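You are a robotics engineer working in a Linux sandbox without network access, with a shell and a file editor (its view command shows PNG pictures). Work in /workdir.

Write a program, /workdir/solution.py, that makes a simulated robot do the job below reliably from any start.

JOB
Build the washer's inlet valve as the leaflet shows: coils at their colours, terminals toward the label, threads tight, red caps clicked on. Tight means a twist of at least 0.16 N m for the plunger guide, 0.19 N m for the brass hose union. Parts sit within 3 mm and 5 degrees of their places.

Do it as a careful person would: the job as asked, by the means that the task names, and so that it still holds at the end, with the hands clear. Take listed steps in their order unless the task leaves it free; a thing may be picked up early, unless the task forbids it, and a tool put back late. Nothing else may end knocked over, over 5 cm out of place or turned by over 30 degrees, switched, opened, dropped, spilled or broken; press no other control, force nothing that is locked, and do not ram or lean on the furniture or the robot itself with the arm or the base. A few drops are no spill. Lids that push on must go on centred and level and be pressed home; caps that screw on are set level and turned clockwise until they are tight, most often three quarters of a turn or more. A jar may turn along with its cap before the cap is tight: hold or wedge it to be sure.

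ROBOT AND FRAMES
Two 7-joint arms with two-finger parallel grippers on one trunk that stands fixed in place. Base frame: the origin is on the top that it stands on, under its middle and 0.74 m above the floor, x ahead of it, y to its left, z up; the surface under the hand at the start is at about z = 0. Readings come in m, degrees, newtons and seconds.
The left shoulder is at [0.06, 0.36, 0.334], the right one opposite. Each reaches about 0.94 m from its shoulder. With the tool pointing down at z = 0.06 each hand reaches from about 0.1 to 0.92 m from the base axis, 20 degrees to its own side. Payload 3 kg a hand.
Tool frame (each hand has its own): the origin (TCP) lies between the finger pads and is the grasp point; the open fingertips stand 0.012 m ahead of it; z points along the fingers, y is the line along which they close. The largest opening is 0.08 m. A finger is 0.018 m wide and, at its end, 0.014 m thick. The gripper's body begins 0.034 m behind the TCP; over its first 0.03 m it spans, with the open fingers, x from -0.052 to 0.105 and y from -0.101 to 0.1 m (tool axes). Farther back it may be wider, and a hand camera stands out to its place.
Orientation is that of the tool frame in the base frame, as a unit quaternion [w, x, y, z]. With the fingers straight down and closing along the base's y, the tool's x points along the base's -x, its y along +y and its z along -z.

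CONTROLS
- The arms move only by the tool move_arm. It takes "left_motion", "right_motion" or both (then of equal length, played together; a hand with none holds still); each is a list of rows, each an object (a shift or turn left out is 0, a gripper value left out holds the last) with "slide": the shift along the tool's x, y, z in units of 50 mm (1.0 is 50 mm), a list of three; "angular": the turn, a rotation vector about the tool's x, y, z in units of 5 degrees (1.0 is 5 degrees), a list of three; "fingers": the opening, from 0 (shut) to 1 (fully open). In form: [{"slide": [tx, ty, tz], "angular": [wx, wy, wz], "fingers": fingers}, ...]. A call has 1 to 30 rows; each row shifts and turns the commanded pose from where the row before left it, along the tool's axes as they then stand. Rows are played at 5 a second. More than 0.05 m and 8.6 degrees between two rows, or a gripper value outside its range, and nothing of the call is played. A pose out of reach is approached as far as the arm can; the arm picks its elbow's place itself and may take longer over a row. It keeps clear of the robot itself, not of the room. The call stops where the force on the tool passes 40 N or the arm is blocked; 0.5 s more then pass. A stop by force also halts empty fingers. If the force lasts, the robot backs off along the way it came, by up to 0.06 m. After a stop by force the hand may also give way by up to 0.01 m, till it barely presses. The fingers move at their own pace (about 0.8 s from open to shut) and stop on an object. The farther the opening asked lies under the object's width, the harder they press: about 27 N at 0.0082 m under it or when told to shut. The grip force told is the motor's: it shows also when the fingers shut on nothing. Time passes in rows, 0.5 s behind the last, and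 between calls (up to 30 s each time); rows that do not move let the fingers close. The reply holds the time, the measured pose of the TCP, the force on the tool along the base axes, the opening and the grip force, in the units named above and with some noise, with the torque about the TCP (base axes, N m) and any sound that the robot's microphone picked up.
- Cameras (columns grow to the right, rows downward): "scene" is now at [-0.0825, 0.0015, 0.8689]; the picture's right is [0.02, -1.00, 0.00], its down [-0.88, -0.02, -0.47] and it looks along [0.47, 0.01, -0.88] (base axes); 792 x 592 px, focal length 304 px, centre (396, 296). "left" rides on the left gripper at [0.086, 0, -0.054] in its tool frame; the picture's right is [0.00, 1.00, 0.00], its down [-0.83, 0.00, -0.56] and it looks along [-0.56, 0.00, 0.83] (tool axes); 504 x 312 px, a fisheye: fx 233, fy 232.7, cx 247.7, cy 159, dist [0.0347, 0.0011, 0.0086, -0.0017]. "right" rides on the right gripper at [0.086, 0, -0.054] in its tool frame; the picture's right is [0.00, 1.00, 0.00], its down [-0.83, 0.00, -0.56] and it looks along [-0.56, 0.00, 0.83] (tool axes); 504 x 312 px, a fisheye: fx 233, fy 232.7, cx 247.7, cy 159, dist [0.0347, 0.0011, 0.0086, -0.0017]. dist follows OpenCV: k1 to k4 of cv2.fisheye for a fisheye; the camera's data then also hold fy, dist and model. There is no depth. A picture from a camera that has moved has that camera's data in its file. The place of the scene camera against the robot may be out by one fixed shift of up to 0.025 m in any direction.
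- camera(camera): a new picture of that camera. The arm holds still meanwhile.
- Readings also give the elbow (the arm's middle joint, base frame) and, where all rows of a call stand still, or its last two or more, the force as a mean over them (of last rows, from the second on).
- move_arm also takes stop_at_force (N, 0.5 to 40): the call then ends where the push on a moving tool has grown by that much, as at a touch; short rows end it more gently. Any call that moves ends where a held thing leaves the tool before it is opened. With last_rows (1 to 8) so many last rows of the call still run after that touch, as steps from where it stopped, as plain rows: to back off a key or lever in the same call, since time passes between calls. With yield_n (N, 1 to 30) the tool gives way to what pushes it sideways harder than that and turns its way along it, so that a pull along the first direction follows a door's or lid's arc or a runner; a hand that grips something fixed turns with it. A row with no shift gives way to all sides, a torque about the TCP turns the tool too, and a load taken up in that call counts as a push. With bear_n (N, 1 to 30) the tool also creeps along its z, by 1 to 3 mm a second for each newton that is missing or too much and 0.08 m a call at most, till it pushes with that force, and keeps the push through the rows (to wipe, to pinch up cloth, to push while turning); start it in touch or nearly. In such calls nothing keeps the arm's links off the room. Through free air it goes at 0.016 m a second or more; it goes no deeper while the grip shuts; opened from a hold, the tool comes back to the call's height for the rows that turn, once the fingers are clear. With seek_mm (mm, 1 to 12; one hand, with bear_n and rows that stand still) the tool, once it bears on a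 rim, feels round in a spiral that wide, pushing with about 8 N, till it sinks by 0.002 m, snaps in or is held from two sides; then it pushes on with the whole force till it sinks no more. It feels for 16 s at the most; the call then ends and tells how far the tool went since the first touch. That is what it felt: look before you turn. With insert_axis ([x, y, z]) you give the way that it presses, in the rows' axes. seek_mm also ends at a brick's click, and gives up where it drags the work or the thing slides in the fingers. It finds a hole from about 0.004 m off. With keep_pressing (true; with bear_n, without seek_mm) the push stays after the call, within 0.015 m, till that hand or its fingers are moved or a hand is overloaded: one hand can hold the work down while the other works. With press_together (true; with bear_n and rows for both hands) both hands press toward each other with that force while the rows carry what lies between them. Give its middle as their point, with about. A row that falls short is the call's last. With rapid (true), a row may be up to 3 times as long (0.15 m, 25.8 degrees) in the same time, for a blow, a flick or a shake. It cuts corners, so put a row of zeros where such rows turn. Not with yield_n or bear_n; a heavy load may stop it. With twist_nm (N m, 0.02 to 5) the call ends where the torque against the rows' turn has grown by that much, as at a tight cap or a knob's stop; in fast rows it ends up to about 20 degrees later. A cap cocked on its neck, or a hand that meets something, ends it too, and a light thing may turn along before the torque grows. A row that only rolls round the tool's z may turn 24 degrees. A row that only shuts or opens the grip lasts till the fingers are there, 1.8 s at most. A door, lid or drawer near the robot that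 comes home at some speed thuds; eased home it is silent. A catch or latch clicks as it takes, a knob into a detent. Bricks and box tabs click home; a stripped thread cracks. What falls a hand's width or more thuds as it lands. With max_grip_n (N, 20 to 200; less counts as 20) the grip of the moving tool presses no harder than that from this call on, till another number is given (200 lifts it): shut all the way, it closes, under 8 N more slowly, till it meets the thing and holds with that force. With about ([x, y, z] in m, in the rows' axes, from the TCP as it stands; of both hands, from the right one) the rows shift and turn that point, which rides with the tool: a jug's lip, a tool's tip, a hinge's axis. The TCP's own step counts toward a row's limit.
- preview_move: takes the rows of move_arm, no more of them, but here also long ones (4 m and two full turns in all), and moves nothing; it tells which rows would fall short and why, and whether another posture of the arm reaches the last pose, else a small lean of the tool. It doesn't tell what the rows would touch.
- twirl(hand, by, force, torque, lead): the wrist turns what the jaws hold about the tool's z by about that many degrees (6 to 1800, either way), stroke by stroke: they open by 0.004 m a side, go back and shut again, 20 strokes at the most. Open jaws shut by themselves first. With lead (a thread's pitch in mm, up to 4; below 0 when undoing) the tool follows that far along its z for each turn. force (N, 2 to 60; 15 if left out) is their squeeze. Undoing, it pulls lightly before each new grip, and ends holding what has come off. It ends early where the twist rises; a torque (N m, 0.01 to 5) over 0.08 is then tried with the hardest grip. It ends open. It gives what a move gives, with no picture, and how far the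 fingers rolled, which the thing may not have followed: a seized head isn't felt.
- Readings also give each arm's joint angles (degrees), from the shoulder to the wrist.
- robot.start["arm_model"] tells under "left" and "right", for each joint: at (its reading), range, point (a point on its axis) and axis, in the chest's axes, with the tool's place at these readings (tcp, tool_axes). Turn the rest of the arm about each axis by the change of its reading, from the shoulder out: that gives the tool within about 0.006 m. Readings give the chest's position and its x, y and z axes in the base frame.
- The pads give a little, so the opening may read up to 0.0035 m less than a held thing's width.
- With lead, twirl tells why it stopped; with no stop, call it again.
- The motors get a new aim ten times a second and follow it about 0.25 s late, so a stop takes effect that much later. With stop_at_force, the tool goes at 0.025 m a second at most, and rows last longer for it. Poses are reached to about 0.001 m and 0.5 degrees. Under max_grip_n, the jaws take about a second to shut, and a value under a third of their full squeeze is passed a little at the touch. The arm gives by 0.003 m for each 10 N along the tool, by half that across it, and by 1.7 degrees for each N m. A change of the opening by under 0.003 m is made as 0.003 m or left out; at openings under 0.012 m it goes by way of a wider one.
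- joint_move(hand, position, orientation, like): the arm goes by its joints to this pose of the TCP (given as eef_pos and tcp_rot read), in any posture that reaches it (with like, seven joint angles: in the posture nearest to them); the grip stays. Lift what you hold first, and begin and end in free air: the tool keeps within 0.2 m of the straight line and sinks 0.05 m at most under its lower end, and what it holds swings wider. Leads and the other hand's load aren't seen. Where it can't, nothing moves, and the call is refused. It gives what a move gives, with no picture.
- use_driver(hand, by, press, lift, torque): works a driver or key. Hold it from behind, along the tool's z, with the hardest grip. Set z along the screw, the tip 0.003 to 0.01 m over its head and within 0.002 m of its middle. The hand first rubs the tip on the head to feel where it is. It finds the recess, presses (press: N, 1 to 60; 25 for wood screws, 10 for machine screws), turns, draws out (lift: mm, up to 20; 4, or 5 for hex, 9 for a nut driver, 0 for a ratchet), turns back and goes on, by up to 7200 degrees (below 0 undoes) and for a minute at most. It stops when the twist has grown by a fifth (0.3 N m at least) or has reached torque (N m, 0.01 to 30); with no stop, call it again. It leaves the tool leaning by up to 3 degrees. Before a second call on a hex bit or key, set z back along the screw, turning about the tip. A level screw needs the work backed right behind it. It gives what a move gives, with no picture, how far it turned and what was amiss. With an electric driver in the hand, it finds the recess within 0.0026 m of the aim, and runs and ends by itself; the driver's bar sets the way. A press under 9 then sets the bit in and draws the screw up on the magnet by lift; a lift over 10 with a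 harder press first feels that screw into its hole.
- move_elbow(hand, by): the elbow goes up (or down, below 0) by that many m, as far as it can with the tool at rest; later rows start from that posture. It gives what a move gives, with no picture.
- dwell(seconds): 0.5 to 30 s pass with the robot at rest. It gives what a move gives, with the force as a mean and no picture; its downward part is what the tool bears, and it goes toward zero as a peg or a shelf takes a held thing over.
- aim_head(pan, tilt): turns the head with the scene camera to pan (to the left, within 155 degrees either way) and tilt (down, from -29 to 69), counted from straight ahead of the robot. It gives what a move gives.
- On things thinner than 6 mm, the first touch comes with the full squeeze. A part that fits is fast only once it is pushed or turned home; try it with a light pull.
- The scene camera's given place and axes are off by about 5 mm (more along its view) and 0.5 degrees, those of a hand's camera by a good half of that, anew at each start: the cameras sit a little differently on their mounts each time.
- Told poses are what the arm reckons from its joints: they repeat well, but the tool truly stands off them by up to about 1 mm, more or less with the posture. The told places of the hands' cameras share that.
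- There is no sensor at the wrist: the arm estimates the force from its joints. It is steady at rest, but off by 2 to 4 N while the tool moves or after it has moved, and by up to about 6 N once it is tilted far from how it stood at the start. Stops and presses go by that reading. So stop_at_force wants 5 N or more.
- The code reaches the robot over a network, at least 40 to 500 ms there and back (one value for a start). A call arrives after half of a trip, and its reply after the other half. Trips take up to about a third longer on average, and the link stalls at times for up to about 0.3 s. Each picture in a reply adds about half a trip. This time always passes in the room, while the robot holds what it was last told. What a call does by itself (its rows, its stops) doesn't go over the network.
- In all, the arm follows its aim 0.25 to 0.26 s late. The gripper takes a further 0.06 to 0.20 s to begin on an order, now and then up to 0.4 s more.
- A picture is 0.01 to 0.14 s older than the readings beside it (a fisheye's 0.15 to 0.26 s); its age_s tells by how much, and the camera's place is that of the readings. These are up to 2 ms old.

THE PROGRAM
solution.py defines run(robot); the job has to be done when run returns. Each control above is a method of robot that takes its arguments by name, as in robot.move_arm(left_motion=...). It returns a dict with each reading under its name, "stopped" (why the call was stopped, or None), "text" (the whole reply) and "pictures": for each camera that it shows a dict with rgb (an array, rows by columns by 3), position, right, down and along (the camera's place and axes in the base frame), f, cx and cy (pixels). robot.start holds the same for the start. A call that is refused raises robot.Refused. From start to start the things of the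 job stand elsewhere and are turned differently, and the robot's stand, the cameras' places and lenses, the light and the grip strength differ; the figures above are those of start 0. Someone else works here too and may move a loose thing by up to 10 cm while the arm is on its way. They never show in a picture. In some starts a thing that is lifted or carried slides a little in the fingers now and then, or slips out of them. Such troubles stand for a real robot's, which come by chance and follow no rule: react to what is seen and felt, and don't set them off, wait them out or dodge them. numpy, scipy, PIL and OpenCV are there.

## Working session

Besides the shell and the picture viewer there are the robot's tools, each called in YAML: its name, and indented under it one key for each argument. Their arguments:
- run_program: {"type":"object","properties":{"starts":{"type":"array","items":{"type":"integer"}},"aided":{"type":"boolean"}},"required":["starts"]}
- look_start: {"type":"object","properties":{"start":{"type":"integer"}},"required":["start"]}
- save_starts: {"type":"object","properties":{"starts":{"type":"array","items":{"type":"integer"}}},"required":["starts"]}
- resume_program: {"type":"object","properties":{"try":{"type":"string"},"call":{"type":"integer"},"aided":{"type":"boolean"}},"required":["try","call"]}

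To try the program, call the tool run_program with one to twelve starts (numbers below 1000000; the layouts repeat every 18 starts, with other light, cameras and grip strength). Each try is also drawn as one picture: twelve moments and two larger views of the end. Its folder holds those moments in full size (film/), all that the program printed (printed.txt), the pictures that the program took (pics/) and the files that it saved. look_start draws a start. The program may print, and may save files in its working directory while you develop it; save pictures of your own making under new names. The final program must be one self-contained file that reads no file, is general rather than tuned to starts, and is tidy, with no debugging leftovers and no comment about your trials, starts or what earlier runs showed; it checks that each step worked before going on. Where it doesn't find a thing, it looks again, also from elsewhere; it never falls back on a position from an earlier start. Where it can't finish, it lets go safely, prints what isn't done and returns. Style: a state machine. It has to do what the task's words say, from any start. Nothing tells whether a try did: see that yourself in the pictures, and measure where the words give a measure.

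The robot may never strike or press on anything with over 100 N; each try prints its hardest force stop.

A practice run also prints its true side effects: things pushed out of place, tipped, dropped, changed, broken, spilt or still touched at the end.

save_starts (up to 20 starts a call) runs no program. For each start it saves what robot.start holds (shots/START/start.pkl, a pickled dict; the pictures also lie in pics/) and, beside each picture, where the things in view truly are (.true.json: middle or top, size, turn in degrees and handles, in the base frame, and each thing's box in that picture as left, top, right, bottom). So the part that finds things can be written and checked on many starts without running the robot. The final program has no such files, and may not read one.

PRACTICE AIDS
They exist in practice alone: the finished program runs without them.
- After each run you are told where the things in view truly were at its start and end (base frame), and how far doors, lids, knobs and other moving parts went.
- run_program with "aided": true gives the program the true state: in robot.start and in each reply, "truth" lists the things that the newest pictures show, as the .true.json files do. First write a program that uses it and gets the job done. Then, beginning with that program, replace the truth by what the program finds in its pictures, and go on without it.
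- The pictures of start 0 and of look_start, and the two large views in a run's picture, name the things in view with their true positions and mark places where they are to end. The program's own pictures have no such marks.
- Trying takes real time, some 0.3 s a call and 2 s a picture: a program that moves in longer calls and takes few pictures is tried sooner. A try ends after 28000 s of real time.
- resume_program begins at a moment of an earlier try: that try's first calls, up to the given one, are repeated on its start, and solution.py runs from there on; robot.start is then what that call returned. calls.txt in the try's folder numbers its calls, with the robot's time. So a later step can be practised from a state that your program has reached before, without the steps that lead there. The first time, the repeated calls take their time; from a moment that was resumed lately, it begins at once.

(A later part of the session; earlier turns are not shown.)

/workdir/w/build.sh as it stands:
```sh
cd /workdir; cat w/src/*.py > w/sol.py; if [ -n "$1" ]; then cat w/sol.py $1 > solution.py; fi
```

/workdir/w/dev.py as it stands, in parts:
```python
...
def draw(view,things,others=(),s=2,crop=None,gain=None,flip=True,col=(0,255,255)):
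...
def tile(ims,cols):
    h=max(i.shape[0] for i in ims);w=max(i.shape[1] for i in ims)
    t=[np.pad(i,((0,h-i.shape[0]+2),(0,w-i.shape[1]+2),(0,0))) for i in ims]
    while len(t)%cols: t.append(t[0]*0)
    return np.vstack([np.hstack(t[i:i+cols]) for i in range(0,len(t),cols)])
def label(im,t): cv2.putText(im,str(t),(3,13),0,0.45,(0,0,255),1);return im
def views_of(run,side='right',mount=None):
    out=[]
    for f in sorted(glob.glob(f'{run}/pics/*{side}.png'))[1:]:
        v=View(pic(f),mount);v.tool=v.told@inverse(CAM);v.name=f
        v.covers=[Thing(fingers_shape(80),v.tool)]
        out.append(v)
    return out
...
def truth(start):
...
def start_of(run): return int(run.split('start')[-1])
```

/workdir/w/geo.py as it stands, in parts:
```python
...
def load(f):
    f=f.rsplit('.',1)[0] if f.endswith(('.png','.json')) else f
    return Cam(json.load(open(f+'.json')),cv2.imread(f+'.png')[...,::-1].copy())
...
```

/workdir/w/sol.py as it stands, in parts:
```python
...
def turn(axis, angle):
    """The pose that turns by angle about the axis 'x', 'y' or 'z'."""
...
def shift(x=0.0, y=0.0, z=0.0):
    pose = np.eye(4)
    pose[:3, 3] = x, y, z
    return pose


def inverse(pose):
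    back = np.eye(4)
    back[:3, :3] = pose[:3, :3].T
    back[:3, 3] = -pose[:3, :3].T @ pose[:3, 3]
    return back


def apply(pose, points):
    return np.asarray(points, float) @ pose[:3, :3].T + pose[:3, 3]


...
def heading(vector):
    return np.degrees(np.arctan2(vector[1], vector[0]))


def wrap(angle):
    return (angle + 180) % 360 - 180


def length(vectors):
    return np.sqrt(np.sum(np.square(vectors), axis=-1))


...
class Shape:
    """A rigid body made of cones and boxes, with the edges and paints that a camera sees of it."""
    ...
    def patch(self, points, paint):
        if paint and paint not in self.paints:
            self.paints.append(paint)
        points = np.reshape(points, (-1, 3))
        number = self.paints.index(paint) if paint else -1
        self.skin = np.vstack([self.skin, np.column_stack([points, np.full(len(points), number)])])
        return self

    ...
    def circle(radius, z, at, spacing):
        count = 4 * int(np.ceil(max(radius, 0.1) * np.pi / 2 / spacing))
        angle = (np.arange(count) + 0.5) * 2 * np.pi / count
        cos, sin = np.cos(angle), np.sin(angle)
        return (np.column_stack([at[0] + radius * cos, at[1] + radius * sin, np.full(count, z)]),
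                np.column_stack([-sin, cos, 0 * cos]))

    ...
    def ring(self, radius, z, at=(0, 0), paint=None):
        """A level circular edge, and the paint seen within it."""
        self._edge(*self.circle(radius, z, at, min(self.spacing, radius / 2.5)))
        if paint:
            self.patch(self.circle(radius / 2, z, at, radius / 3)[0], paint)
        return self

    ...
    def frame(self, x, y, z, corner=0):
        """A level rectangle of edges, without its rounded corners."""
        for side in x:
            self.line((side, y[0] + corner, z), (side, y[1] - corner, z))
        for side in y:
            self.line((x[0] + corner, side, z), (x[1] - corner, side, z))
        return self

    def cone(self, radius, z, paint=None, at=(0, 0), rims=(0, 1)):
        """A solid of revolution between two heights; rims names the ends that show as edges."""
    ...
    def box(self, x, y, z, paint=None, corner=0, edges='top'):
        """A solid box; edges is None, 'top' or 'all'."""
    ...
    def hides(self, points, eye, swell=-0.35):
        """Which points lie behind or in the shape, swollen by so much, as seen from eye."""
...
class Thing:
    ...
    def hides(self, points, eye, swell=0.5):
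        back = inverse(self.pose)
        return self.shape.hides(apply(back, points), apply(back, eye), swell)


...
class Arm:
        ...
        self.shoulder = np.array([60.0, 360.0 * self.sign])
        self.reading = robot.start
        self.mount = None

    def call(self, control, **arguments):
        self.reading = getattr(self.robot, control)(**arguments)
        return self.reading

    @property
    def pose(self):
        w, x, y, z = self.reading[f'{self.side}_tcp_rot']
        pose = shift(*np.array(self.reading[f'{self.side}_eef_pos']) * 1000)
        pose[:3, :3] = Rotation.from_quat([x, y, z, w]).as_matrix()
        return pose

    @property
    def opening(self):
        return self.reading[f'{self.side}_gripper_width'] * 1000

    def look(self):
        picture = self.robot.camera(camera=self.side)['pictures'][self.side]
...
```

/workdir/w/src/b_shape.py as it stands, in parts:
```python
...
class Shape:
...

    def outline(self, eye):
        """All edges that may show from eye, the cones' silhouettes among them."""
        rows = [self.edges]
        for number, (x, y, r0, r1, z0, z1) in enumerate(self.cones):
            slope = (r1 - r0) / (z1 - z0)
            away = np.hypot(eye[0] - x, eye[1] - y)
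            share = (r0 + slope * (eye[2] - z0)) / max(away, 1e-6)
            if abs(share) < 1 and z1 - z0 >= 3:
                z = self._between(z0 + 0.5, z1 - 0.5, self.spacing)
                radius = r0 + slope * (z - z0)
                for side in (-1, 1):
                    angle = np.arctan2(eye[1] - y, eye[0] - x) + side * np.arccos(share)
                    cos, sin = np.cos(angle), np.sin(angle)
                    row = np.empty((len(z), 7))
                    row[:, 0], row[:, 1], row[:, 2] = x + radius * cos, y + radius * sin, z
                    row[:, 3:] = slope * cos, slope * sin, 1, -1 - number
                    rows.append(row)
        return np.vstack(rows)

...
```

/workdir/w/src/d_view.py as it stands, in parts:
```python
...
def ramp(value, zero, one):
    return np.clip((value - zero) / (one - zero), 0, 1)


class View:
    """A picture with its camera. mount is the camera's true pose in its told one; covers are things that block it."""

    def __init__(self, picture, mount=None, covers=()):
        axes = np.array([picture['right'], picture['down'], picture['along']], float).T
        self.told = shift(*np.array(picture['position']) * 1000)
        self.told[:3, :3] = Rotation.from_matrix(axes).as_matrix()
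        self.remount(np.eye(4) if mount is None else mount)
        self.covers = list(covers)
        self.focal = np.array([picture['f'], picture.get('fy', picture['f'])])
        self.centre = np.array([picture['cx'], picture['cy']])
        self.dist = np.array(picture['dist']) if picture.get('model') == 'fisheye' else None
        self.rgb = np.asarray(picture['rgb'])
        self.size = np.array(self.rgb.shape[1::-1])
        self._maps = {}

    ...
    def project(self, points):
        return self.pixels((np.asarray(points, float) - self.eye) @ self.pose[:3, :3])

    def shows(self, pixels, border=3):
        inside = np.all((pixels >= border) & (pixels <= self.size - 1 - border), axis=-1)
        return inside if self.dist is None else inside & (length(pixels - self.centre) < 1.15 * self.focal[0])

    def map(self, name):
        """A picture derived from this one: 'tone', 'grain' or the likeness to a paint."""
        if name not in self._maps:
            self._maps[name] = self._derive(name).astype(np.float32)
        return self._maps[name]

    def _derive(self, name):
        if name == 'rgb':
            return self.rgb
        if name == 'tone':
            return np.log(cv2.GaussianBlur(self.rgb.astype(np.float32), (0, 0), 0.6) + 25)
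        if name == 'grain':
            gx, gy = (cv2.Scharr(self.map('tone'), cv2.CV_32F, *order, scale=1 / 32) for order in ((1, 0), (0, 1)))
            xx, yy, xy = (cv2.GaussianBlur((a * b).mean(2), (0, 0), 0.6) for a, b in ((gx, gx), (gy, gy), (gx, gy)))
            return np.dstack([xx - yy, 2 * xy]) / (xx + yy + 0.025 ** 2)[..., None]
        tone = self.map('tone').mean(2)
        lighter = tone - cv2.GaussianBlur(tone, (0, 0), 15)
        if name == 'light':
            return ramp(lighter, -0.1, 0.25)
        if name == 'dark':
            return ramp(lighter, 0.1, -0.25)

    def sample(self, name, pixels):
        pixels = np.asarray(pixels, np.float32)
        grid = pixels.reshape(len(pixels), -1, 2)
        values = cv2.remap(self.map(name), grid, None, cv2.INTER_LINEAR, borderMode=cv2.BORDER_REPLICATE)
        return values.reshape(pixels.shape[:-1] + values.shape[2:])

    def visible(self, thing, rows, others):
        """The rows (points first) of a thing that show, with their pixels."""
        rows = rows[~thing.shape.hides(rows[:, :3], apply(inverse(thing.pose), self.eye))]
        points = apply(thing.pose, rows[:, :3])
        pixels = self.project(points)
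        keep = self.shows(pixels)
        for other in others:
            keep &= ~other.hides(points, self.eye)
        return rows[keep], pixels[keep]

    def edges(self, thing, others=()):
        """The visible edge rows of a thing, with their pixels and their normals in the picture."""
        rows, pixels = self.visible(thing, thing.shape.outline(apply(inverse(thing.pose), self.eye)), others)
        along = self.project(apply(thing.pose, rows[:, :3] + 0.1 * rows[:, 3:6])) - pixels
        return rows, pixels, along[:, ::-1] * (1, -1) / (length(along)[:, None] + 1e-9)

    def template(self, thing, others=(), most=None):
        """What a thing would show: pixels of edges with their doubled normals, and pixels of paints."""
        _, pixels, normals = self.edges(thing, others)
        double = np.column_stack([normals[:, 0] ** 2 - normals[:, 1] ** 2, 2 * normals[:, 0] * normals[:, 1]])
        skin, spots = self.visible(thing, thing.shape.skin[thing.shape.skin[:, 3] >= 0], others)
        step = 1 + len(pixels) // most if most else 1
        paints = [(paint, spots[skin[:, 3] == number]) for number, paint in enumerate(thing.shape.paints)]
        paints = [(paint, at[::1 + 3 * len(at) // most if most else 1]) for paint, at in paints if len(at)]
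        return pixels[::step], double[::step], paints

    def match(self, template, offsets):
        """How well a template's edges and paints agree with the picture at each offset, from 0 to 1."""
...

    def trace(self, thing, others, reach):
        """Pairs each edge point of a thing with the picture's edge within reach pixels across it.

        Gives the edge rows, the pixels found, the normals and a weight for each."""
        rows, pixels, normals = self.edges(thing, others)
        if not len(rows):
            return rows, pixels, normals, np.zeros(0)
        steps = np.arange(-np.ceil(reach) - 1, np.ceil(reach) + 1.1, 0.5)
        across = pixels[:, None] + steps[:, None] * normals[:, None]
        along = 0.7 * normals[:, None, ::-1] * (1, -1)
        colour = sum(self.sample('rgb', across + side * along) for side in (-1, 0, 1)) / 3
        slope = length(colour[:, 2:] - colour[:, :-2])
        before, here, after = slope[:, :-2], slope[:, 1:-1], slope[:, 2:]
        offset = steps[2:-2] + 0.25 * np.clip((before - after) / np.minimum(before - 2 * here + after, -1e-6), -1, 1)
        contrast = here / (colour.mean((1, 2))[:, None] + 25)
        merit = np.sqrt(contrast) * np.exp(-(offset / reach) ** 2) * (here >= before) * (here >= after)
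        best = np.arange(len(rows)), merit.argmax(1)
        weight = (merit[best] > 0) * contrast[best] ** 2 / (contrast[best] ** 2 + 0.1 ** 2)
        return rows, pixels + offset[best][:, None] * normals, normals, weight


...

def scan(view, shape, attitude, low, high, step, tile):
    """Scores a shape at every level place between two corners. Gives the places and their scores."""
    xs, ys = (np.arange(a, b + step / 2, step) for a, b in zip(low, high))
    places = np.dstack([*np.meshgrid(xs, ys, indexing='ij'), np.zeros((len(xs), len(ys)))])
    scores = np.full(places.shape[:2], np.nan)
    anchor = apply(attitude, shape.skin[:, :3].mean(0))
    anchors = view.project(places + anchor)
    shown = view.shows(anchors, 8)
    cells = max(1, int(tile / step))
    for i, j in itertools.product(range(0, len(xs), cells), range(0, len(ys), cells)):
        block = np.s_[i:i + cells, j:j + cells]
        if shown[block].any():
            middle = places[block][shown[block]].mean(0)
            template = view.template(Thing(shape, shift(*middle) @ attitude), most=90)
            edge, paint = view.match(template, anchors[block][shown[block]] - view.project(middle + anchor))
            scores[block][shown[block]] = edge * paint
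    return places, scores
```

View /workdir/w/a.png

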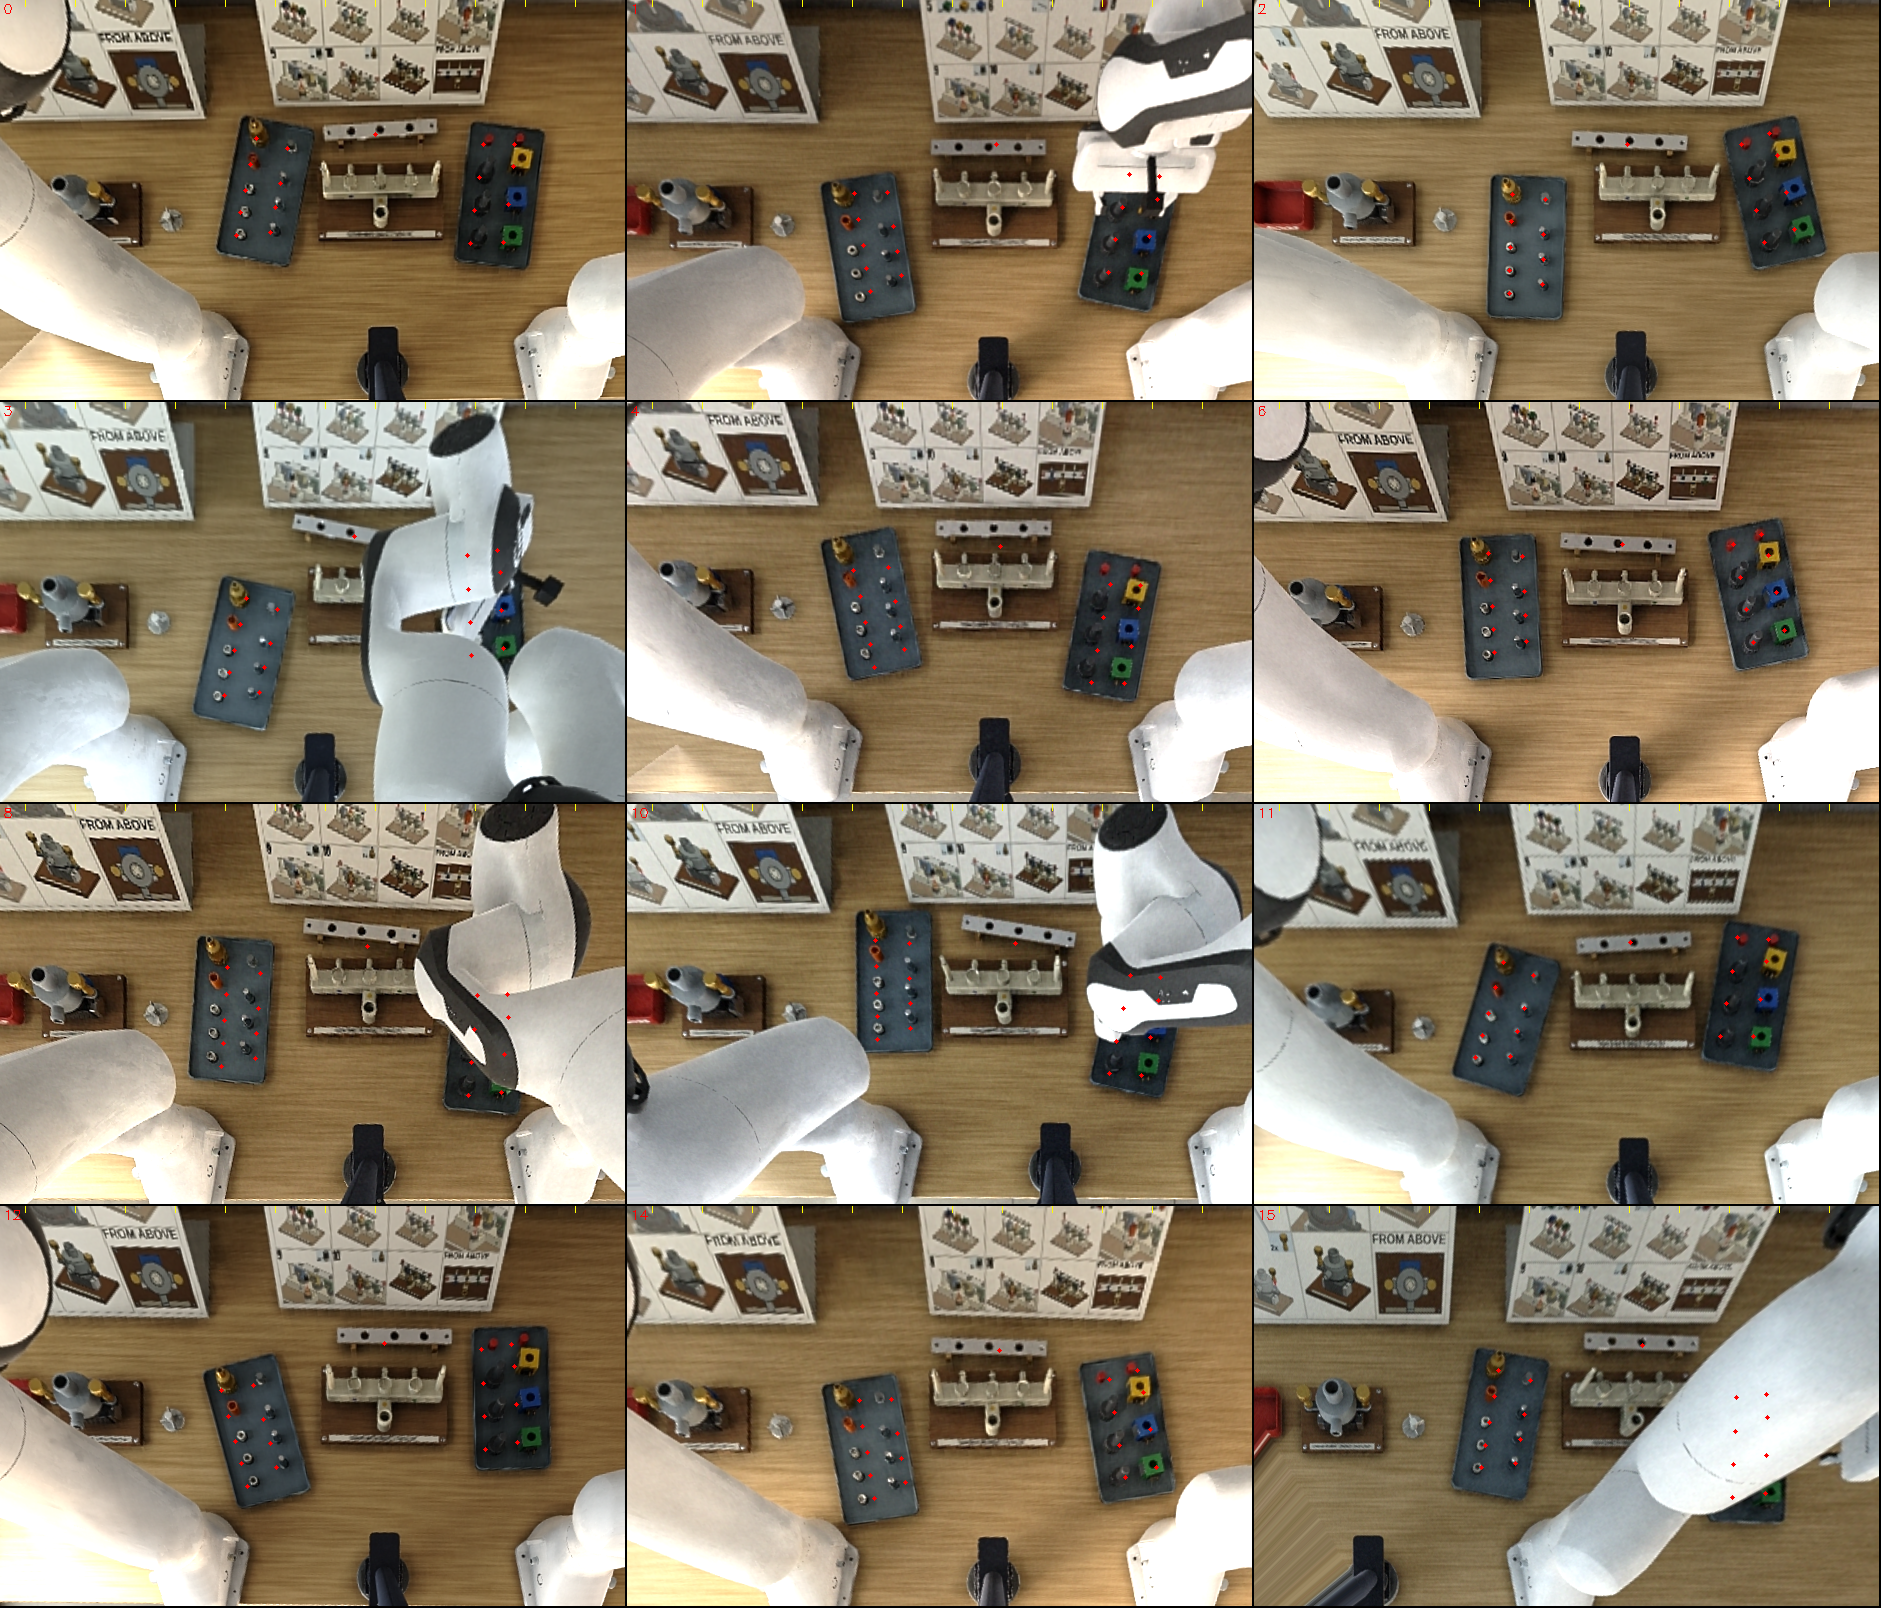

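```bash
cd /workdir; cat > w/src/c_models.py <<'E'


# ---------------------------------------------------------------- the valve and its parts

SEAT_Y = (58.0, 0.0, -58.0)
POST_Y = (102.0, -102.0)
INLET_X = -62.0
TRAY_FLOOR, TRAY_RIM, REST_TOP = 4.0, 13.0, 14.0
COLOURS = ('blue', 'yellow', 'green')


def disc(radius, z):
    return Shape.circle(radius, z, (0, 0), radius / 2)[0]


def valve_shape():
    """The valve's body on its board: the origin is on the bench under the middle seat, the label lies toward -x."""
    shape = Shape(2.0)
    shape.box((-97, 53), (-125, 125), (0, 11.5), 'dark', corner=5).frame((-97, 53), (-125, 125), 0, 5)
    shape.box((-94, -82.3), (-108.5, 108.5), (11, 12.3), 'light')
    shape.box((-18, 18), (-110, 110), (12, 37), 'light', edges=None)
    shape.box((-60, -18), (-12.5, 12.5), (12, 30), 'light', edges=None)
    shape.cone(13.5, (12, 52), 'light', (INLET_X, 0), rims=(1,)).ring(9.5, 52, (INLET_X, 0))
    for y in SEAT_Y:
        shape.cone(12.7, (37, 50), 'light', (0, y)).ring(11, 50, (0, y))
        shape.box((18, 44), (y - 6, y + 6), (19, 31), edges=None)
    for y in POST_Y:
        shape.cone(5.6, (37, 89.5), 'light', (0, y)).cone(3.6, (89.5, 105), 'light', (0, y), rims=(1,))
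    for x, y in itertools.product((-89.3, 45.2), (-117.4, 117.4)):
        shape.ring(4, 13, (x, y))
    return shape


def coil_shape(colour):
    """The origin is under the bore; the terminals point toward -x."""
    shape = Shape(1.5).box((-18, 18), (-18, 18), (0, 26), edges='all').ring(8.3, 26).patch(disc(14, 26), colour)
    shape.box((-23, -18), (-11, 11), (6, 20), 'dark')
    for y in (-5, 5):
        shape.box((-31, -23), (y - 0.5, y + 0.5), (10, 16), edges=None)
    return shape


def bar_shape():
    shape = Shape(2.0).box((-14.2, 14.2), (-112.2, 112.2), (0, 5))
    shape.patch(list(itertools.product((-11, 11), range(-105, 106, 10), (5,))), 'bright')
    for y in SEAT_Y:
        shape.ring(8.3, 5, (0, y))
    for y in POST_Y:
        shape.ring(3.8, 5, (0, y))
    return shape


def rests_shape():
    return Shape().box((-22, 22), (-88, -72), (0, REST_TOP)).box((-22, 22), (72, 88), (0, REST_TOP))


VALVE = valve_shape()
SHAPES = {
    'diaphragm': Shape(0.8).cone(10, (0, 2), rims=(1,)).cone(7.75, (2, 14), rims=(1,)).ring(4.9, 14, paint='dark')
    .patch(disc(6.4, 14), 'bright'),
    'plunger': Shape(0.8).cone(5, (0, 34), rims=(1,)).patch(disc(2.5, 34), 'bright'),
    'guide': Shape(1.2).cone(17, (0, 21), 'dark').cone(7.85, (21, 57), 'grey').patch(disc(12.5, 21), 'grey'),
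    'cap': Shape(0.8).cone(7.85, (0, 15), 'red').patch(disc(4, 15), 'red'),
    'limiter': Shape(0.8).cone(9.2, (0, 25), 'orange').ring(6.7, 25, paint='dark').patch(disc(7.9, 25), 'orange'),
    'strainer': Shape(0.8).cone(6, (0, 6), rims=()).cone(9.2, (6, 7.5), rims=(1,))
    .cone((7.5, 6), (7.5, 21), 'grey', rims=(1,)).patch(disc(3.5, 21), 'bright'),
    'union': Shape(1.2).cone(17.4, (0, 19), 'brass').cone(13, (19, 39), 'brass', rims=(1,))
    .cone((13, 6.8), (39, 43), 'brass', rims=()).cone(6.7, (43, 56), 'brass', rims=(1,)).ring(4.2, 56),
    'bar': bar_shape(),
    **{f'{colour} coil': coil_shape(colour) for colour in COLOURS},
}
E
python3 - <<'E'
p='w/src/d_view.py';s=open(p).read()
s=s.replace('''class View:
    """A picture with its camera. mount is the camera's true pose in its told one; covers are things that block it."""

    def __init__(self, picture, mount=None, covers=()):''','''# The hue of each paint, its leeway, and the saturations between which it begins to count.
HUES = {'red': (-3, 16, 0.25, 0.5), 'orange': (-39, 14, 0.36, 0.55), 'brass': (-72, 11, 0.3, 0.48),
        'yellow': (-81, 12, 0.55, 0.85), 'green': (-148, 28, 0.12, 0.4), 'blue': (132, 28, 0.2, 0.45),
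        'bench': (-60, 22, 0.04, 0.12), 'tray': (141, 35, 0.04, 0.1)}


class View:
    """A picture with its camera.

    mount is the camera's true pose in its told one, white is how it shows white; covers are things that block it."""

    def __init__(self, picture, mount=None, white=1.0, covers=()):''')
s=s.replace("self.covers = list(covers)\n","self.white, self.covers = white, list(covers)\n")
s=s.replace('''        tone = self.map('tone').mean(2)
        lighter = tone - cv2.GaussianBlur(tone, (0, 0), 15)
        if name == 'light':
            return ramp(lighter, -0.1, 0.25)
        if name == 'dark':
            return ramp(lighter, 0.1, -0.25)
''','''        if name == 'relief':
            tone = self.map('tone').mean(2)
            return tone - cv2.GaussianBlur(tone, (0, 0), 15)
        if name == 'light':
            return ramp(self.map('relief'), -0.1, 0.25)
        if name == 'dark':
            return ramp(self.map('relief'), 0.1, -0.25)
        if name == 'chroma':
            logs = np.log(cv2.GaussianBlur(self.rgb.astype(np.float32), (0, 0), 0.9) / self.white + 10)
            return logs[..., ::2] - logs[..., 1:2]
        chroma = self.map('chroma')
        if name == 'grey':
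            return ramp(length(chroma - (-0.03, 0.05)), 0.16, 0.07)
        if name == 'bright':
            return self.map('grey') * self.map('light')
        hue, leeway, pale, full = HUES[name]
        off = wrap(np.degrees(np.arctan2(chroma[..., 1], chroma[..., 0])) - hue)
        return ramp(np.abs(off), 1.6 * leeway, 0.6 * leeway) * ramp(length(chroma), pale, full)
''').replace("'relief'","'lighter'")
open(p,'w').write(s)
p='w/src/e_room.py';s=open(p).read()
open(p,'w').write(s)
E
cat >> w/dev.py <<'E'
def calibrated(run):
    pose,m=pickle.load(open(run+'/cal.pkl','rb'));vs=views_of(run,mount=m);th=Thing(VALVE,pose)
    pts=np.array([[-88,y,12.3] for y in np.r_[-104:-70:3,70:104:3]],float)
    c=np.vstack([v.sample('rgb',px[None])[0] for v in vs[:5] for px in [v.visible(th,pts,v.covers)[1]] if len(px)])
    w=np.median(c/c.mean(1,keepdims=True),0)
    for v in vs: v.white=w
    return th,vs
E
cat > w/t8.py <<'E'
from dev import *
ims=[]
for run in sorted(glob.glob('runs/02[12]_*')):
    th,vs=calibrated(run)
    x,y=np.meshgrid(np.arange(350,-300,-2.),np.arange(560,-560,-2.),indexing='ij')
    P=apply(th.pose,np.dstack([x,y,0*x]));B=[];T=[];W=[]
    for v in vs:
        px=v.project(P);w=v.shows(px)*(length(P-v.eye)<480)
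        w=w*~v.covers[0].hides(P.reshape(-1,3),v.eye,2).reshape(x.shape)
        B.append(v.sample('bench',px)*w);T.append(v.sample('tray',v.project(P+[0,0,8]))*w*length(P-v.eye)**-4);W.append(w*length(P-v.eye)**-4)
    b=np.max([cv2.blur(q,(3,3)) for q in B],0);t=np.sum(T,0)/(np.sum(W,0)+1e-20)
    ims.append(label((np.dstack([t,b,(np.sum(W,0)==0)*0.4])*255).astype(np.uint8),run))
cv2.imwrite('w/a.png',tile(ims,3))
E
time python3 w/t8.py
```

```text
real	0m28.373s
user	0m28.295s
sys	0m0.655s
```

View /workdir/w/a.png

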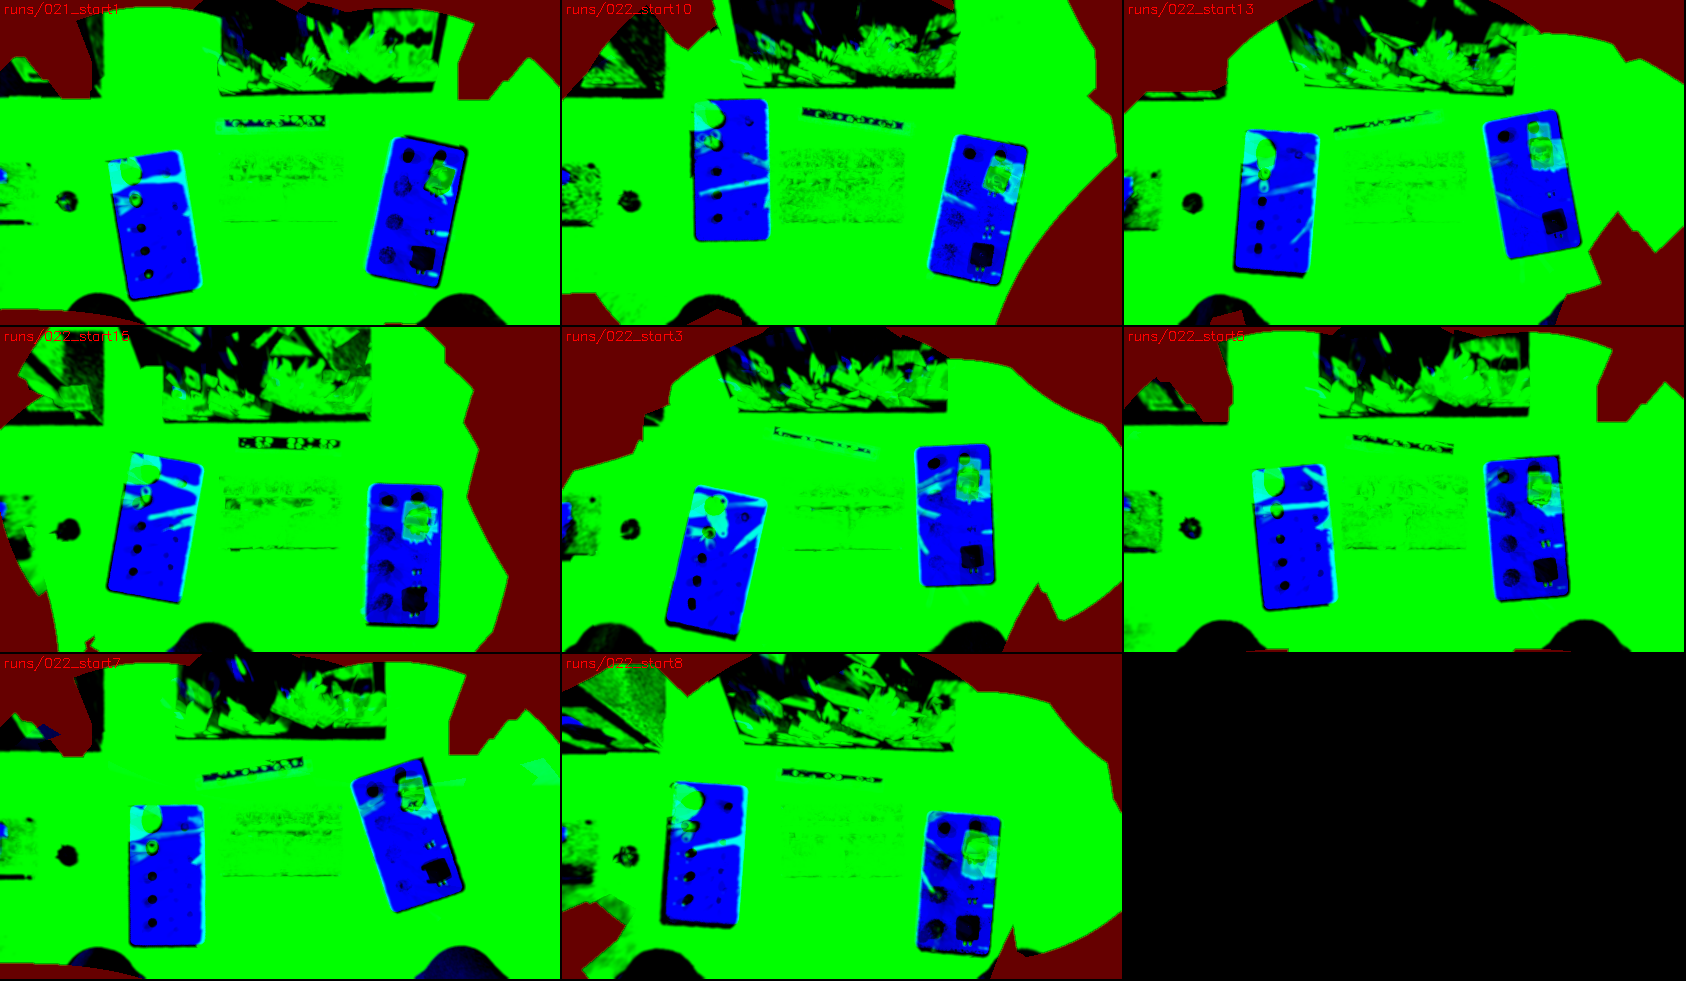

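```bash
cd /workdir; cat > w/t9.py <<'E'
from dev import *
ims=[]
for run in sorted(glob.glob('runs/02[12]_*')):
    valve,vs=calibrated(run)
    for k,P in truth(start_of(run)):
        if 'coil' not in k: continue
        c=apply(P,[0,0,12])
        for v in vs:
            if v.shows(v.project(c),30) and not v.covers[0].hides(c[None],v.eye,15)[0] and length(v.eye-c)<270:
                e=apply(inverse(P),v.eye);ims.append((heading(e),label(draw(v,[],s=3,crop=(c,35)),f'{heading(e):.0f}')))
ims.sort(key=lambda x:x[0]);print(len(ims))
cv2.imwrite('w/a.png',tile([i[1] for i in ims[::max(1,len(ims)//27)]][:36],9))
E
python3 w/t9.py; ls runs/018_start0/pics | wc -l
```

```text
25
94
```

View /workdir/w/a.png

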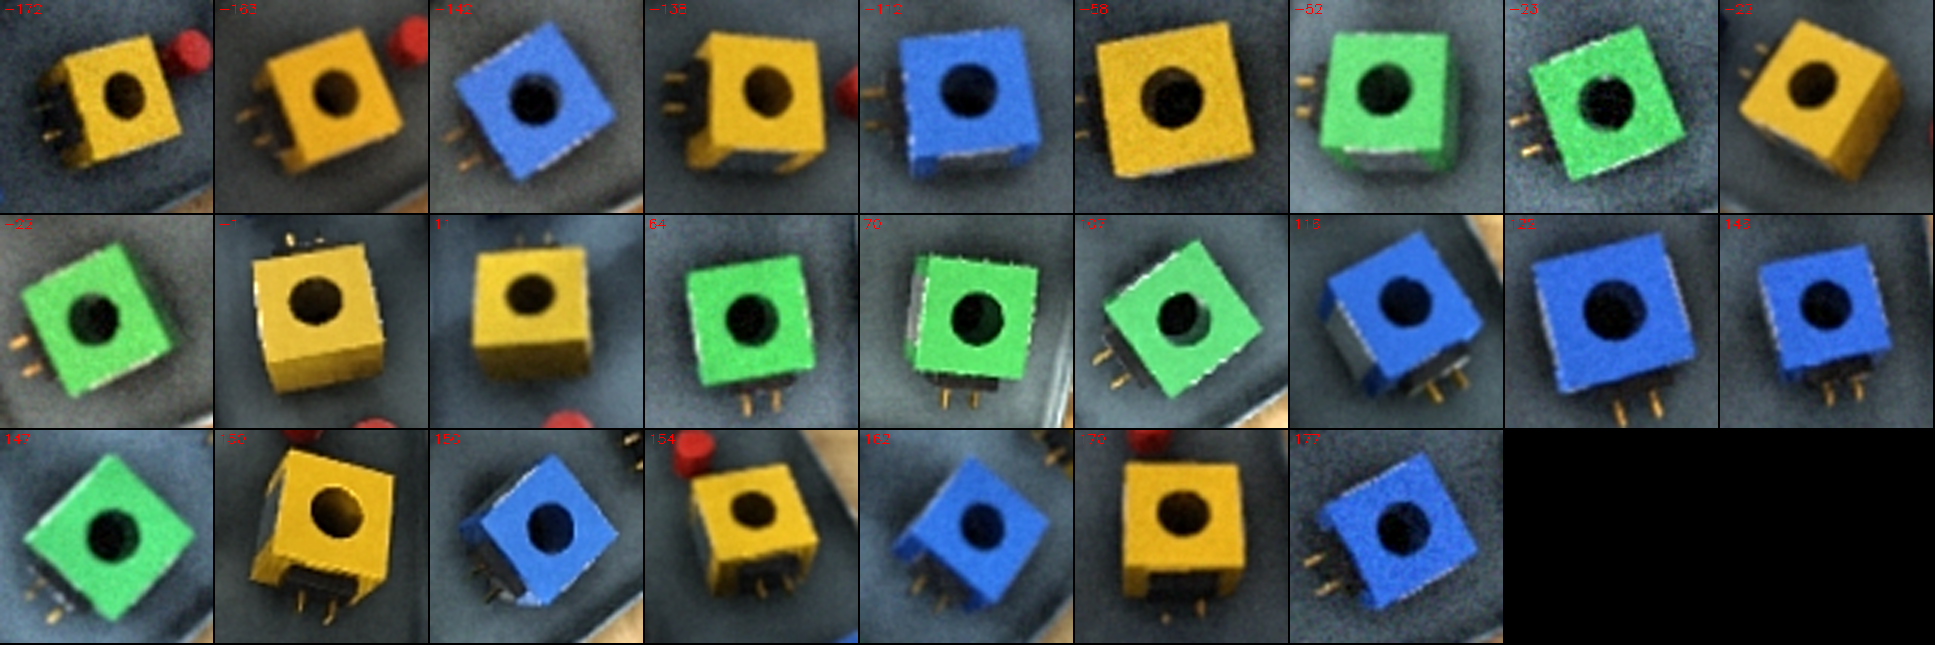

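```bash
cd /workdir; python3 - <<'E'
p='w/src/d_view.py';s=open(p).read()
a=s.index('    def template(');b=s.index('    def trace(')
s=s[:a]+'''    def match(self, thing, others=(), offsets=np.zeros((1, 2))):
        """How well a thing's edges and paints agree with the picture when moved by each offset in pixels.

        Gives the scores, from 0 to 1, and the share of the thing that the others and the covers leave in sight."""
        rows, pixels, normals = self.edges(thing, others)
        if len(rows) < 8:
            return np.zeros((2, len(offsets)))
        share = len(rows) / len(self.visible(thing, thing.shape.outline(apply(inverse(thing.pose), self.eye)))[0])

        def mean(name, at, factors=None):
            some = np.s_[::1 + len(at) // (40 if factors is None else 100)]
            spots = offsets[:, None] + at[some]
            values = self.sample(name, spots)
            values = values if factors is None else np.einsum('npk,pk->np', values, factors[some])
            clear = self.sample('clear', spots)
            return (values * clear).sum(1) / (clear.sum(1) + 1e-3), clear.mean(1)

        doubled = np.column_stack([normals[:, 0] ** 2 - normals[:, 1] ** 2, 2 * normals[:, 0] * normals[:, 1]])
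        edge, clear = mean('grain', pixels, doubled)
        skin, spots = self.visible(thing, thing.shape.skin[thing.shape.skin[:, 3] >= 0], others)
        paints = [mean(thing.shape.paints[int(number)], spots[skin[:, 3] == number]) for number in np.unique(skin[:, 3])]
        paint = np.prod([0.1 + 0.9 * (1 - (1 - value) * (seen > 0.1)) for value, seen in paints], axis=0)
        return np.maximum(edge, 0) * paint ** (1 / max(len(paints), 1)), share * clear

'''+s[b:]
s=s.replace('''        if name == 'tone':
''','''        if name == 'clear':
            mask = np.zeros(self.rgb.shape[:2], np.uint8)
            for corners in (solid for cover in self.covers for solid in cover.solids()):
                cv2.fillConvexPoly(mask, cv2.convexHull(np.round(self.project(corners)).astype(np.int32)), 1)
            return self.shows(np.dstack(np.indices(mask.shape)[::-1])) & (cv2.dilate(mask, np.ones((3, 3))) == 0)
        if name == 'tone':
''',1)
s=s.replace("def visible(self, thing, rows, others):","def visible(self, thing, rows, others=()):")
s=s.replace('''        points = apply(thing.pose, rows[:, :3])
        pixels = self.project(points)
        keep = self.shows(pixels)
        for other in others:
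            keep &= ~other.hides(points, self.eye)
        return rows[keep], pixels[keep]
''','''        for other in others:
            rows = rows[~other.hides(apply(thing.pose, rows[:, :3]), self.eye)]
        return rows, self.project(apply(thing.pose, rows[:, :3]))
''')
s=s.replace('''        rows, pixels, normals = self.edges(thing, others)
        if not len(rows):
''','''        rows, pixels, normals = self.edges(thing, others)
        rows, pixels, normals = (array[self.shows(pixels)] for array in (rows, pixels, normals))
        if not len(rows):
''')
a=s.index('def scan(')
s=s[:a]+'''def grid(low, high, step):
    """Level points between two corners."""
    return np.dstack(np.meshgrid(*(np.arange(a, b + step / 2, step) for a, b in zip(low, high)), 0.0)).reshape(-1, 3)


def scan(views, shape, attitude, places, others=()):
    """Scores a shape, turned by attitude, at each of the places. Near views count for more."""
    total, weights = np.zeros((2, len(places)))
    middle = apply(attitude, shape.middle)
    painted = apply(attitude, shape.skin[shape.skin[:, 3] == 0, :3])
    for view in views:
        pixels, distance = view.project(places + middle), length(places + middle - view.eye)
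        seen = np.flatnonzero(view.shows(pixels, 6))
        if not len(seen):
            continue
        probes = view.project(places[seen, None] + painted[np.linspace(0, len(painted) - 1, 6).astype(int)])
        likely = seen[view.sample(shape.paints[0], probes).max(1) > 0.2]
        score, sight = np.zeros((2, len(places)))
        sight[seen] = view.sample('clear', probes).mean(1)
        cells = np.floor((pixels[likely] - pixels[seen].mean(0)) / 24 + 0.5) @ (1, 1000)
        for cell in np.unique(cells):
            group = likely[cells == cell]
            centre = places[group].mean(0)
            score[group], sight[group] = view.match(Thing(shape, shift(*centre) @ attitude), others,
                                                    pixels[group] - view.project(centre + middle))
        weight = sight ** 2 * (distance / distance.min() * 0 + distance / 200) ** -3
        total += weight * score
        weights += weight
    return total, weights
'''
s=s.replace("(distance / distance.min() * 0 + distance / 200)","(distance / 200)")
open(p,'w').write(s)
p='w/src/b_shape.py';s=open(p).read()
s=s.replace('''    def outline(self, eye):''','''    @property
    def middle(self):
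        return (self.skin[:, :3].min(0) + self.skin[:, :3].max(0)) / 2

    def outline(self, eye):''')
s+='''
    def solids(self):
        """The corners of each of its boxes and cones."""
        solids = [list(itertools.product(*spans)) for spans in self.shape.boxes]
        solids += [np.vstack([Shape.circle(r0, z0, (x, y), 2)[0], Shape.circle(r1, z1, (x, y), 2)[0]])
                   for x, y, r0, r1, z0, z1 in self.shape.cones]
        return [apply(self.pose, solid) for solid in solids]
'''
open(p,'w').write(s)
p='w/src/c_models.py';s=open(p).read()
a=s.index("    shape.box((-23, -18)");b=s.index("    return shape",a)
s=s[:a]+'''    shape.patch(list(itertools.product((18,), (-12, 0, 12), (8, 18))), colour)
    shape.patch(list(itertools.product((-6, 0, 6), (-18, 18), (10, 17))), 'dull')
    shape.box((-23, -18), (-11, 11), (6, 20), 'dark')
    for y in (-5, 5):
        shape.box((-31, -23), (y - 0.7, y + 0.7), (10, 16))
'''+s[b:]
s=s.replace("""Shape(0.8).cone(10, (0, 2), rims=(1,)).cone(7.75, (2, 14), rims=(1,)).ring(4.9, 14, paint='dark')
    .patch(disc(6.4, 14), 'bright'),""","""Shape(0.8).patch(disc(6.4, 14), 'bright').cone(10, (0, 2), rims=(1,)).cone(7.75, (2, 14), rims=(1,))
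    .ring(4.9, 14, paint='dark'),""")
s=s.replace("Shape(1.2).cone(17, (0, 21), 'dark').cone(7.85, (21, 57), 'grey').patch(disc(12.5, 21), 'grey')","Shape(1.2).cone(7.85, (21, 57), 'grey').patch(disc(12.5, 21), 'grey').cone(17, (0, 21), 'dark')")
open(p,'w').write(s)
p='w/src/d_view.py';s=open(p).read()
s=s.replace('''        if name == 'bright':''','''        if name == 'dull':
            return ramp(length(chroma), 0.45, 0.25)
        if name == 'bright':''')
open(p,'w').write(s)
E
cat > w/t10.py <<'E'
from dev import *
for run in sorted(glob.glob('runs/02[12]_*')):
    valve,vs=calibrated(run);T=truth(start_of(run));t=time.time();print(run)
    vs=vs[5:]
    pts=np.array([P[:3,3] for k,P in T if k!='bar'])
    places=grid(pts[:,:2].min(0)-40,pts[:,:2].max(0)+40,1.5)+[0,0,4]
    places=places[np.min(length(places[:,None]-pts),1)<55]
    for kind in ['diaphragm','plunger','strainer','guide','cap','limiter','union']:
        tot,w=scan(vs,SHAPES[kind],np.eye(4),places);S=tot/(w+0.05)
        good=[];S2=S.copy()
        for k,P in T:
            if k==kind: m=length(places-P[:3,3])<4;good.append(S[m].max());S2[length(places-P[:3,3])<14]=0
        i=S2.argmax();near=min(T,key=lambda t:length(t[1][:3,3]-places[i]))
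        print(f'   {kind:10s}',np.array(good),f'false {S2[i]:.2f} {near[0]} {length(near[1][:3,3]-places[i]):.0f}')
    for k,P in T:
        if 'coil' in k:
            pl=grid(P[:2,3]-3,P[:2,3]+3,1.5)+[0,0,4];r=[]
            for q in (0,90,180,270):
                tot,w=scan(vs,SHAPES[k],turn('z',heading(P[:,0])+q),pl);r.append((tot/(w+.05)).max())
            print('   ',k,np.array(r),end='')
    print(' ',round(time.time()-t,1))
E
python3 w/t10.py
```

```text
runs/021_start1
   diaphragm  [0.81 0.84 0.8 ] false 0.21 plunger 4
   plunger    [0.63 0.66 0.7 ] false 0.42 guide 4
   strainer   [0.51] false 0.55 diaphragm 3
   guide      [0.31 0.42 0.36] false 0.29 diaphragm 4
   cap        [0.68 0.64] false 0.13 cap 14
   limiter    [0.73] false 0.09 cap 7
   union      [0.42] false 0.18 yellow coil 6
    blue coil [0.67 0.4  0.54 0.44]    yellow coil [0.65 0.51 0.56 0.49]    green coil [0.59 0.26 0.53 0.25]  3.5
runs/022_start10Traceback (most recent call last):
  File "/workdir/w/t10.py", line 9, in <module>
    tot,w=scan(vs,SHAPES[kind],np.eye(4),places);S=tot/(w+0.05)
          ~~~~^^^^^^^^^^^^^^^^^^^^^^^^^^^^^^^^^^
  File "/workdir/w/sol.py", line 497, in scan
    likely = seen[view.sample(shape.paints[0], probes).max(1) > 0.2]
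                  ~~~~~~~~~~~^^^^^^^^^^^^^^^^^^^^^^^^^
  File "/workdir/w/sol.py", line 382, in sample
    values = cv2.remap(self.map(name), grid, None, cv2.INTER_LINEAR, borderMode=cv2.BORDER_REPLICATE)
cv2.error: OpenCV(4.12.0) /io/opencv/modules/imgproc/src/imgwarp.cpp:1713: error: (-215:Assertion failed) dst.cols < SHRT_MAX && dst.rows < SHRT_MAX && src.cols < SHRT_MAX && src.rows < SHRT_MAX in function 'remap'
```

```bash
cd /workdir; python3 - <<'E'
p='w/src/d_view.py';s=open(p).read()
a=s.index('    def sample(');b=s.index('    def visible(')
s=s[:a]+'''    def sample(self, name, pixels):
        count = pixels.size // 2
        table = np.zeros((count // 512 + 1, 512, 2), np.float32)
        table.reshape(-1, 2)[:count] = pixels.reshape(-1, 2)
        values = cv2.remap(self.map(name), table, None, cv2.INTER_LINEAR)
        return values.reshape(-1, *values.shape[2:])[:count].reshape(pixels.shape[:-1] + values.shape[2:])

'''+s[b:]
open(p,'w').write(s)
E
python3 w/t10.py
```

```text
runs/021_start1
   diaphragm  [0. 0. 0.] false 0.00 yellow coil 55
   plunger    [0. 0. 0.] false 0.00 yellow coil 55
   strainer   [0.] false 0.00 yellow coil 55
   guide      [0. 0. 0.] false 0.00 yellow coil 55
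   cap        [0. 0.] false 0.00 yellow coil 55
   limiter    [0.] false 0.00 yellow coil 55
   union      [0.] false 0.00 yellow coil 55
    blue coil [0. 0. 0. 0.]    yellow coil [0. 0. 0. 0.]    green coil [0. 0. 0. 0.]  1.1
runs/022_start10
   diaphragm  [0. 0. 0.] false 0.00 yellow coil 55
   plunger    [0. 0. 0.] false 0.00 yellow coil 55
   strainer   [0.] false 0.00 yellow coil 55
   guide      [0. 0. 0.] false 0.00 yellow coil 55
   cap        [0. 0.] false 0.00 yellow coil 55
   limiter    [0.] false 0.00 yellow coil 55
   union      [0.] false 0.00 yellow coil 55
    blue coil [0. 0. 0. 0.]    yellow coil [0. 0. 0. 0.]    green coil [0. 0. 0. 0.]  1.2
runs/022_start13
   diaphragm  [0. 0. 0.] false 0.00 green coil 55
   plunger    [0. 0. 0.] false 0.00 green coil 55
   strainer   [0.] false 0.00 green coil 55
   guide      [0. 0. 0.] false 0.00 green coil 55
   cap        [0. 0.] false 0.00 green coil 55
   limiter    [0.] false 0.00 green coil 55
   union      [0.] false 0.00 green coil 55
    blue coil [0. 0. 0. 0.]    yellow coil [0. 0. 0. 0.]    green coil [0. 0. 0. 0.]  1.2
runs/022_start15
   diaphragm  [0. 0. 0.] false 0.00 green coil 54
   plunger    [0. 0. 0.] false 0.00 green coil 54
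   strainer   [0.] false 0.00 green coil 54
   guide      [0. 0. 0.] false 0.00 green coil 54
   cap        [0. 0.] false 0.00 green coil 54
   limiter    [0.] false 0.00 green coil 54
   union      [0.] false 0.00 green coil 54
    blue coil [0. 0. 0. 0.]    yellow coil [0. 0. 0. 0.]    green coil [0. 0. 0. 0.]  1.2
runs/022_start3
   diaphragm  [0. 0. 0.] false 0.00 green coil 54
   plunger    [0. 0. 0.] false 0.00 green coil 54
   strainer   [0.] false 0.00 green coil 54
   guide      [0. 0. 0.] false 0.00 green coil 54
   cap        [0. 0.] false 0.00 green coil 54
   limiter    [0.] false 0.00 green coil 54
   union      [0.] false 0.00 green coil 54
    blue coil [0. 0. 0. 0.]    yellow coil [0. 0. 0. 0.]    green coil [0. 0. 0. 0.]  1.5
runs/022_start5
   diaphragm  [0. 0. 0.] false 0.00 green coil 54
   plunger    [0. 0. 0.] false 0.00 green coil 54
   strainer   [0.] false 0.00 green coil 54
   guide      [0. 0. 0.] false 0.00 green coil 54
   cap        [0. 0.] false 0.00 green coil 54
   limiter    [0.] false 0.00 green coil 54
   union      [0.] false 0.00 green coil 54
    blue coil [0. 0. 0. 0.]    yellow coil [0. 0. 0. 0.]    green coil [0. 0. 0. 0.]  1.0
runs/022_start7
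   diaphragm  [0. 0. 0.] false 0.00 green coil 55
   plunger    [0. 0. 0.] false 0.00 green coil 55
   strainer   [0.] false 0.00 green coil 55
   guide      [0. 0. 0.] false 0.00 green coil 55
   cap        [0. 0.] false 0.00 green coil 55
   limiter    [0.] false 0.00 green coil 55
   union      [0.] false 0.00 green coil 55
    blue coil [0. 0. 0. 0.]    yellow coil [0. 0. 0. 0.]    green coil [0. 0. 0. 0.]  1.0
runs/022_start8
   diaphragm  [0. 0. 0.] false 0.00 green coil 55
   plunger    [0. 0. 0.] false 0.00 green coil 55
   strainer   [0.] false 0.00 green coil 55
   guide      [0. 0. 0.] false 0.00 green coil 55
   cap        [0. 0.] false 0.00 green coil 55
   limiter    [0.] false 0.00 green coil 55
   union      [0.] false 0.00 green coil 55
    blue coil [0. 0. 0. 0.]    yellow coil [0. 0. 0. 0.]    green coil [0. 0. 0. 0.]  1.0/workdir/w/dev.py:88: RuntimeWarning: invalid value encountered in divide
  w=np.median(c/c.mean(1,keepdims=True),0)
```

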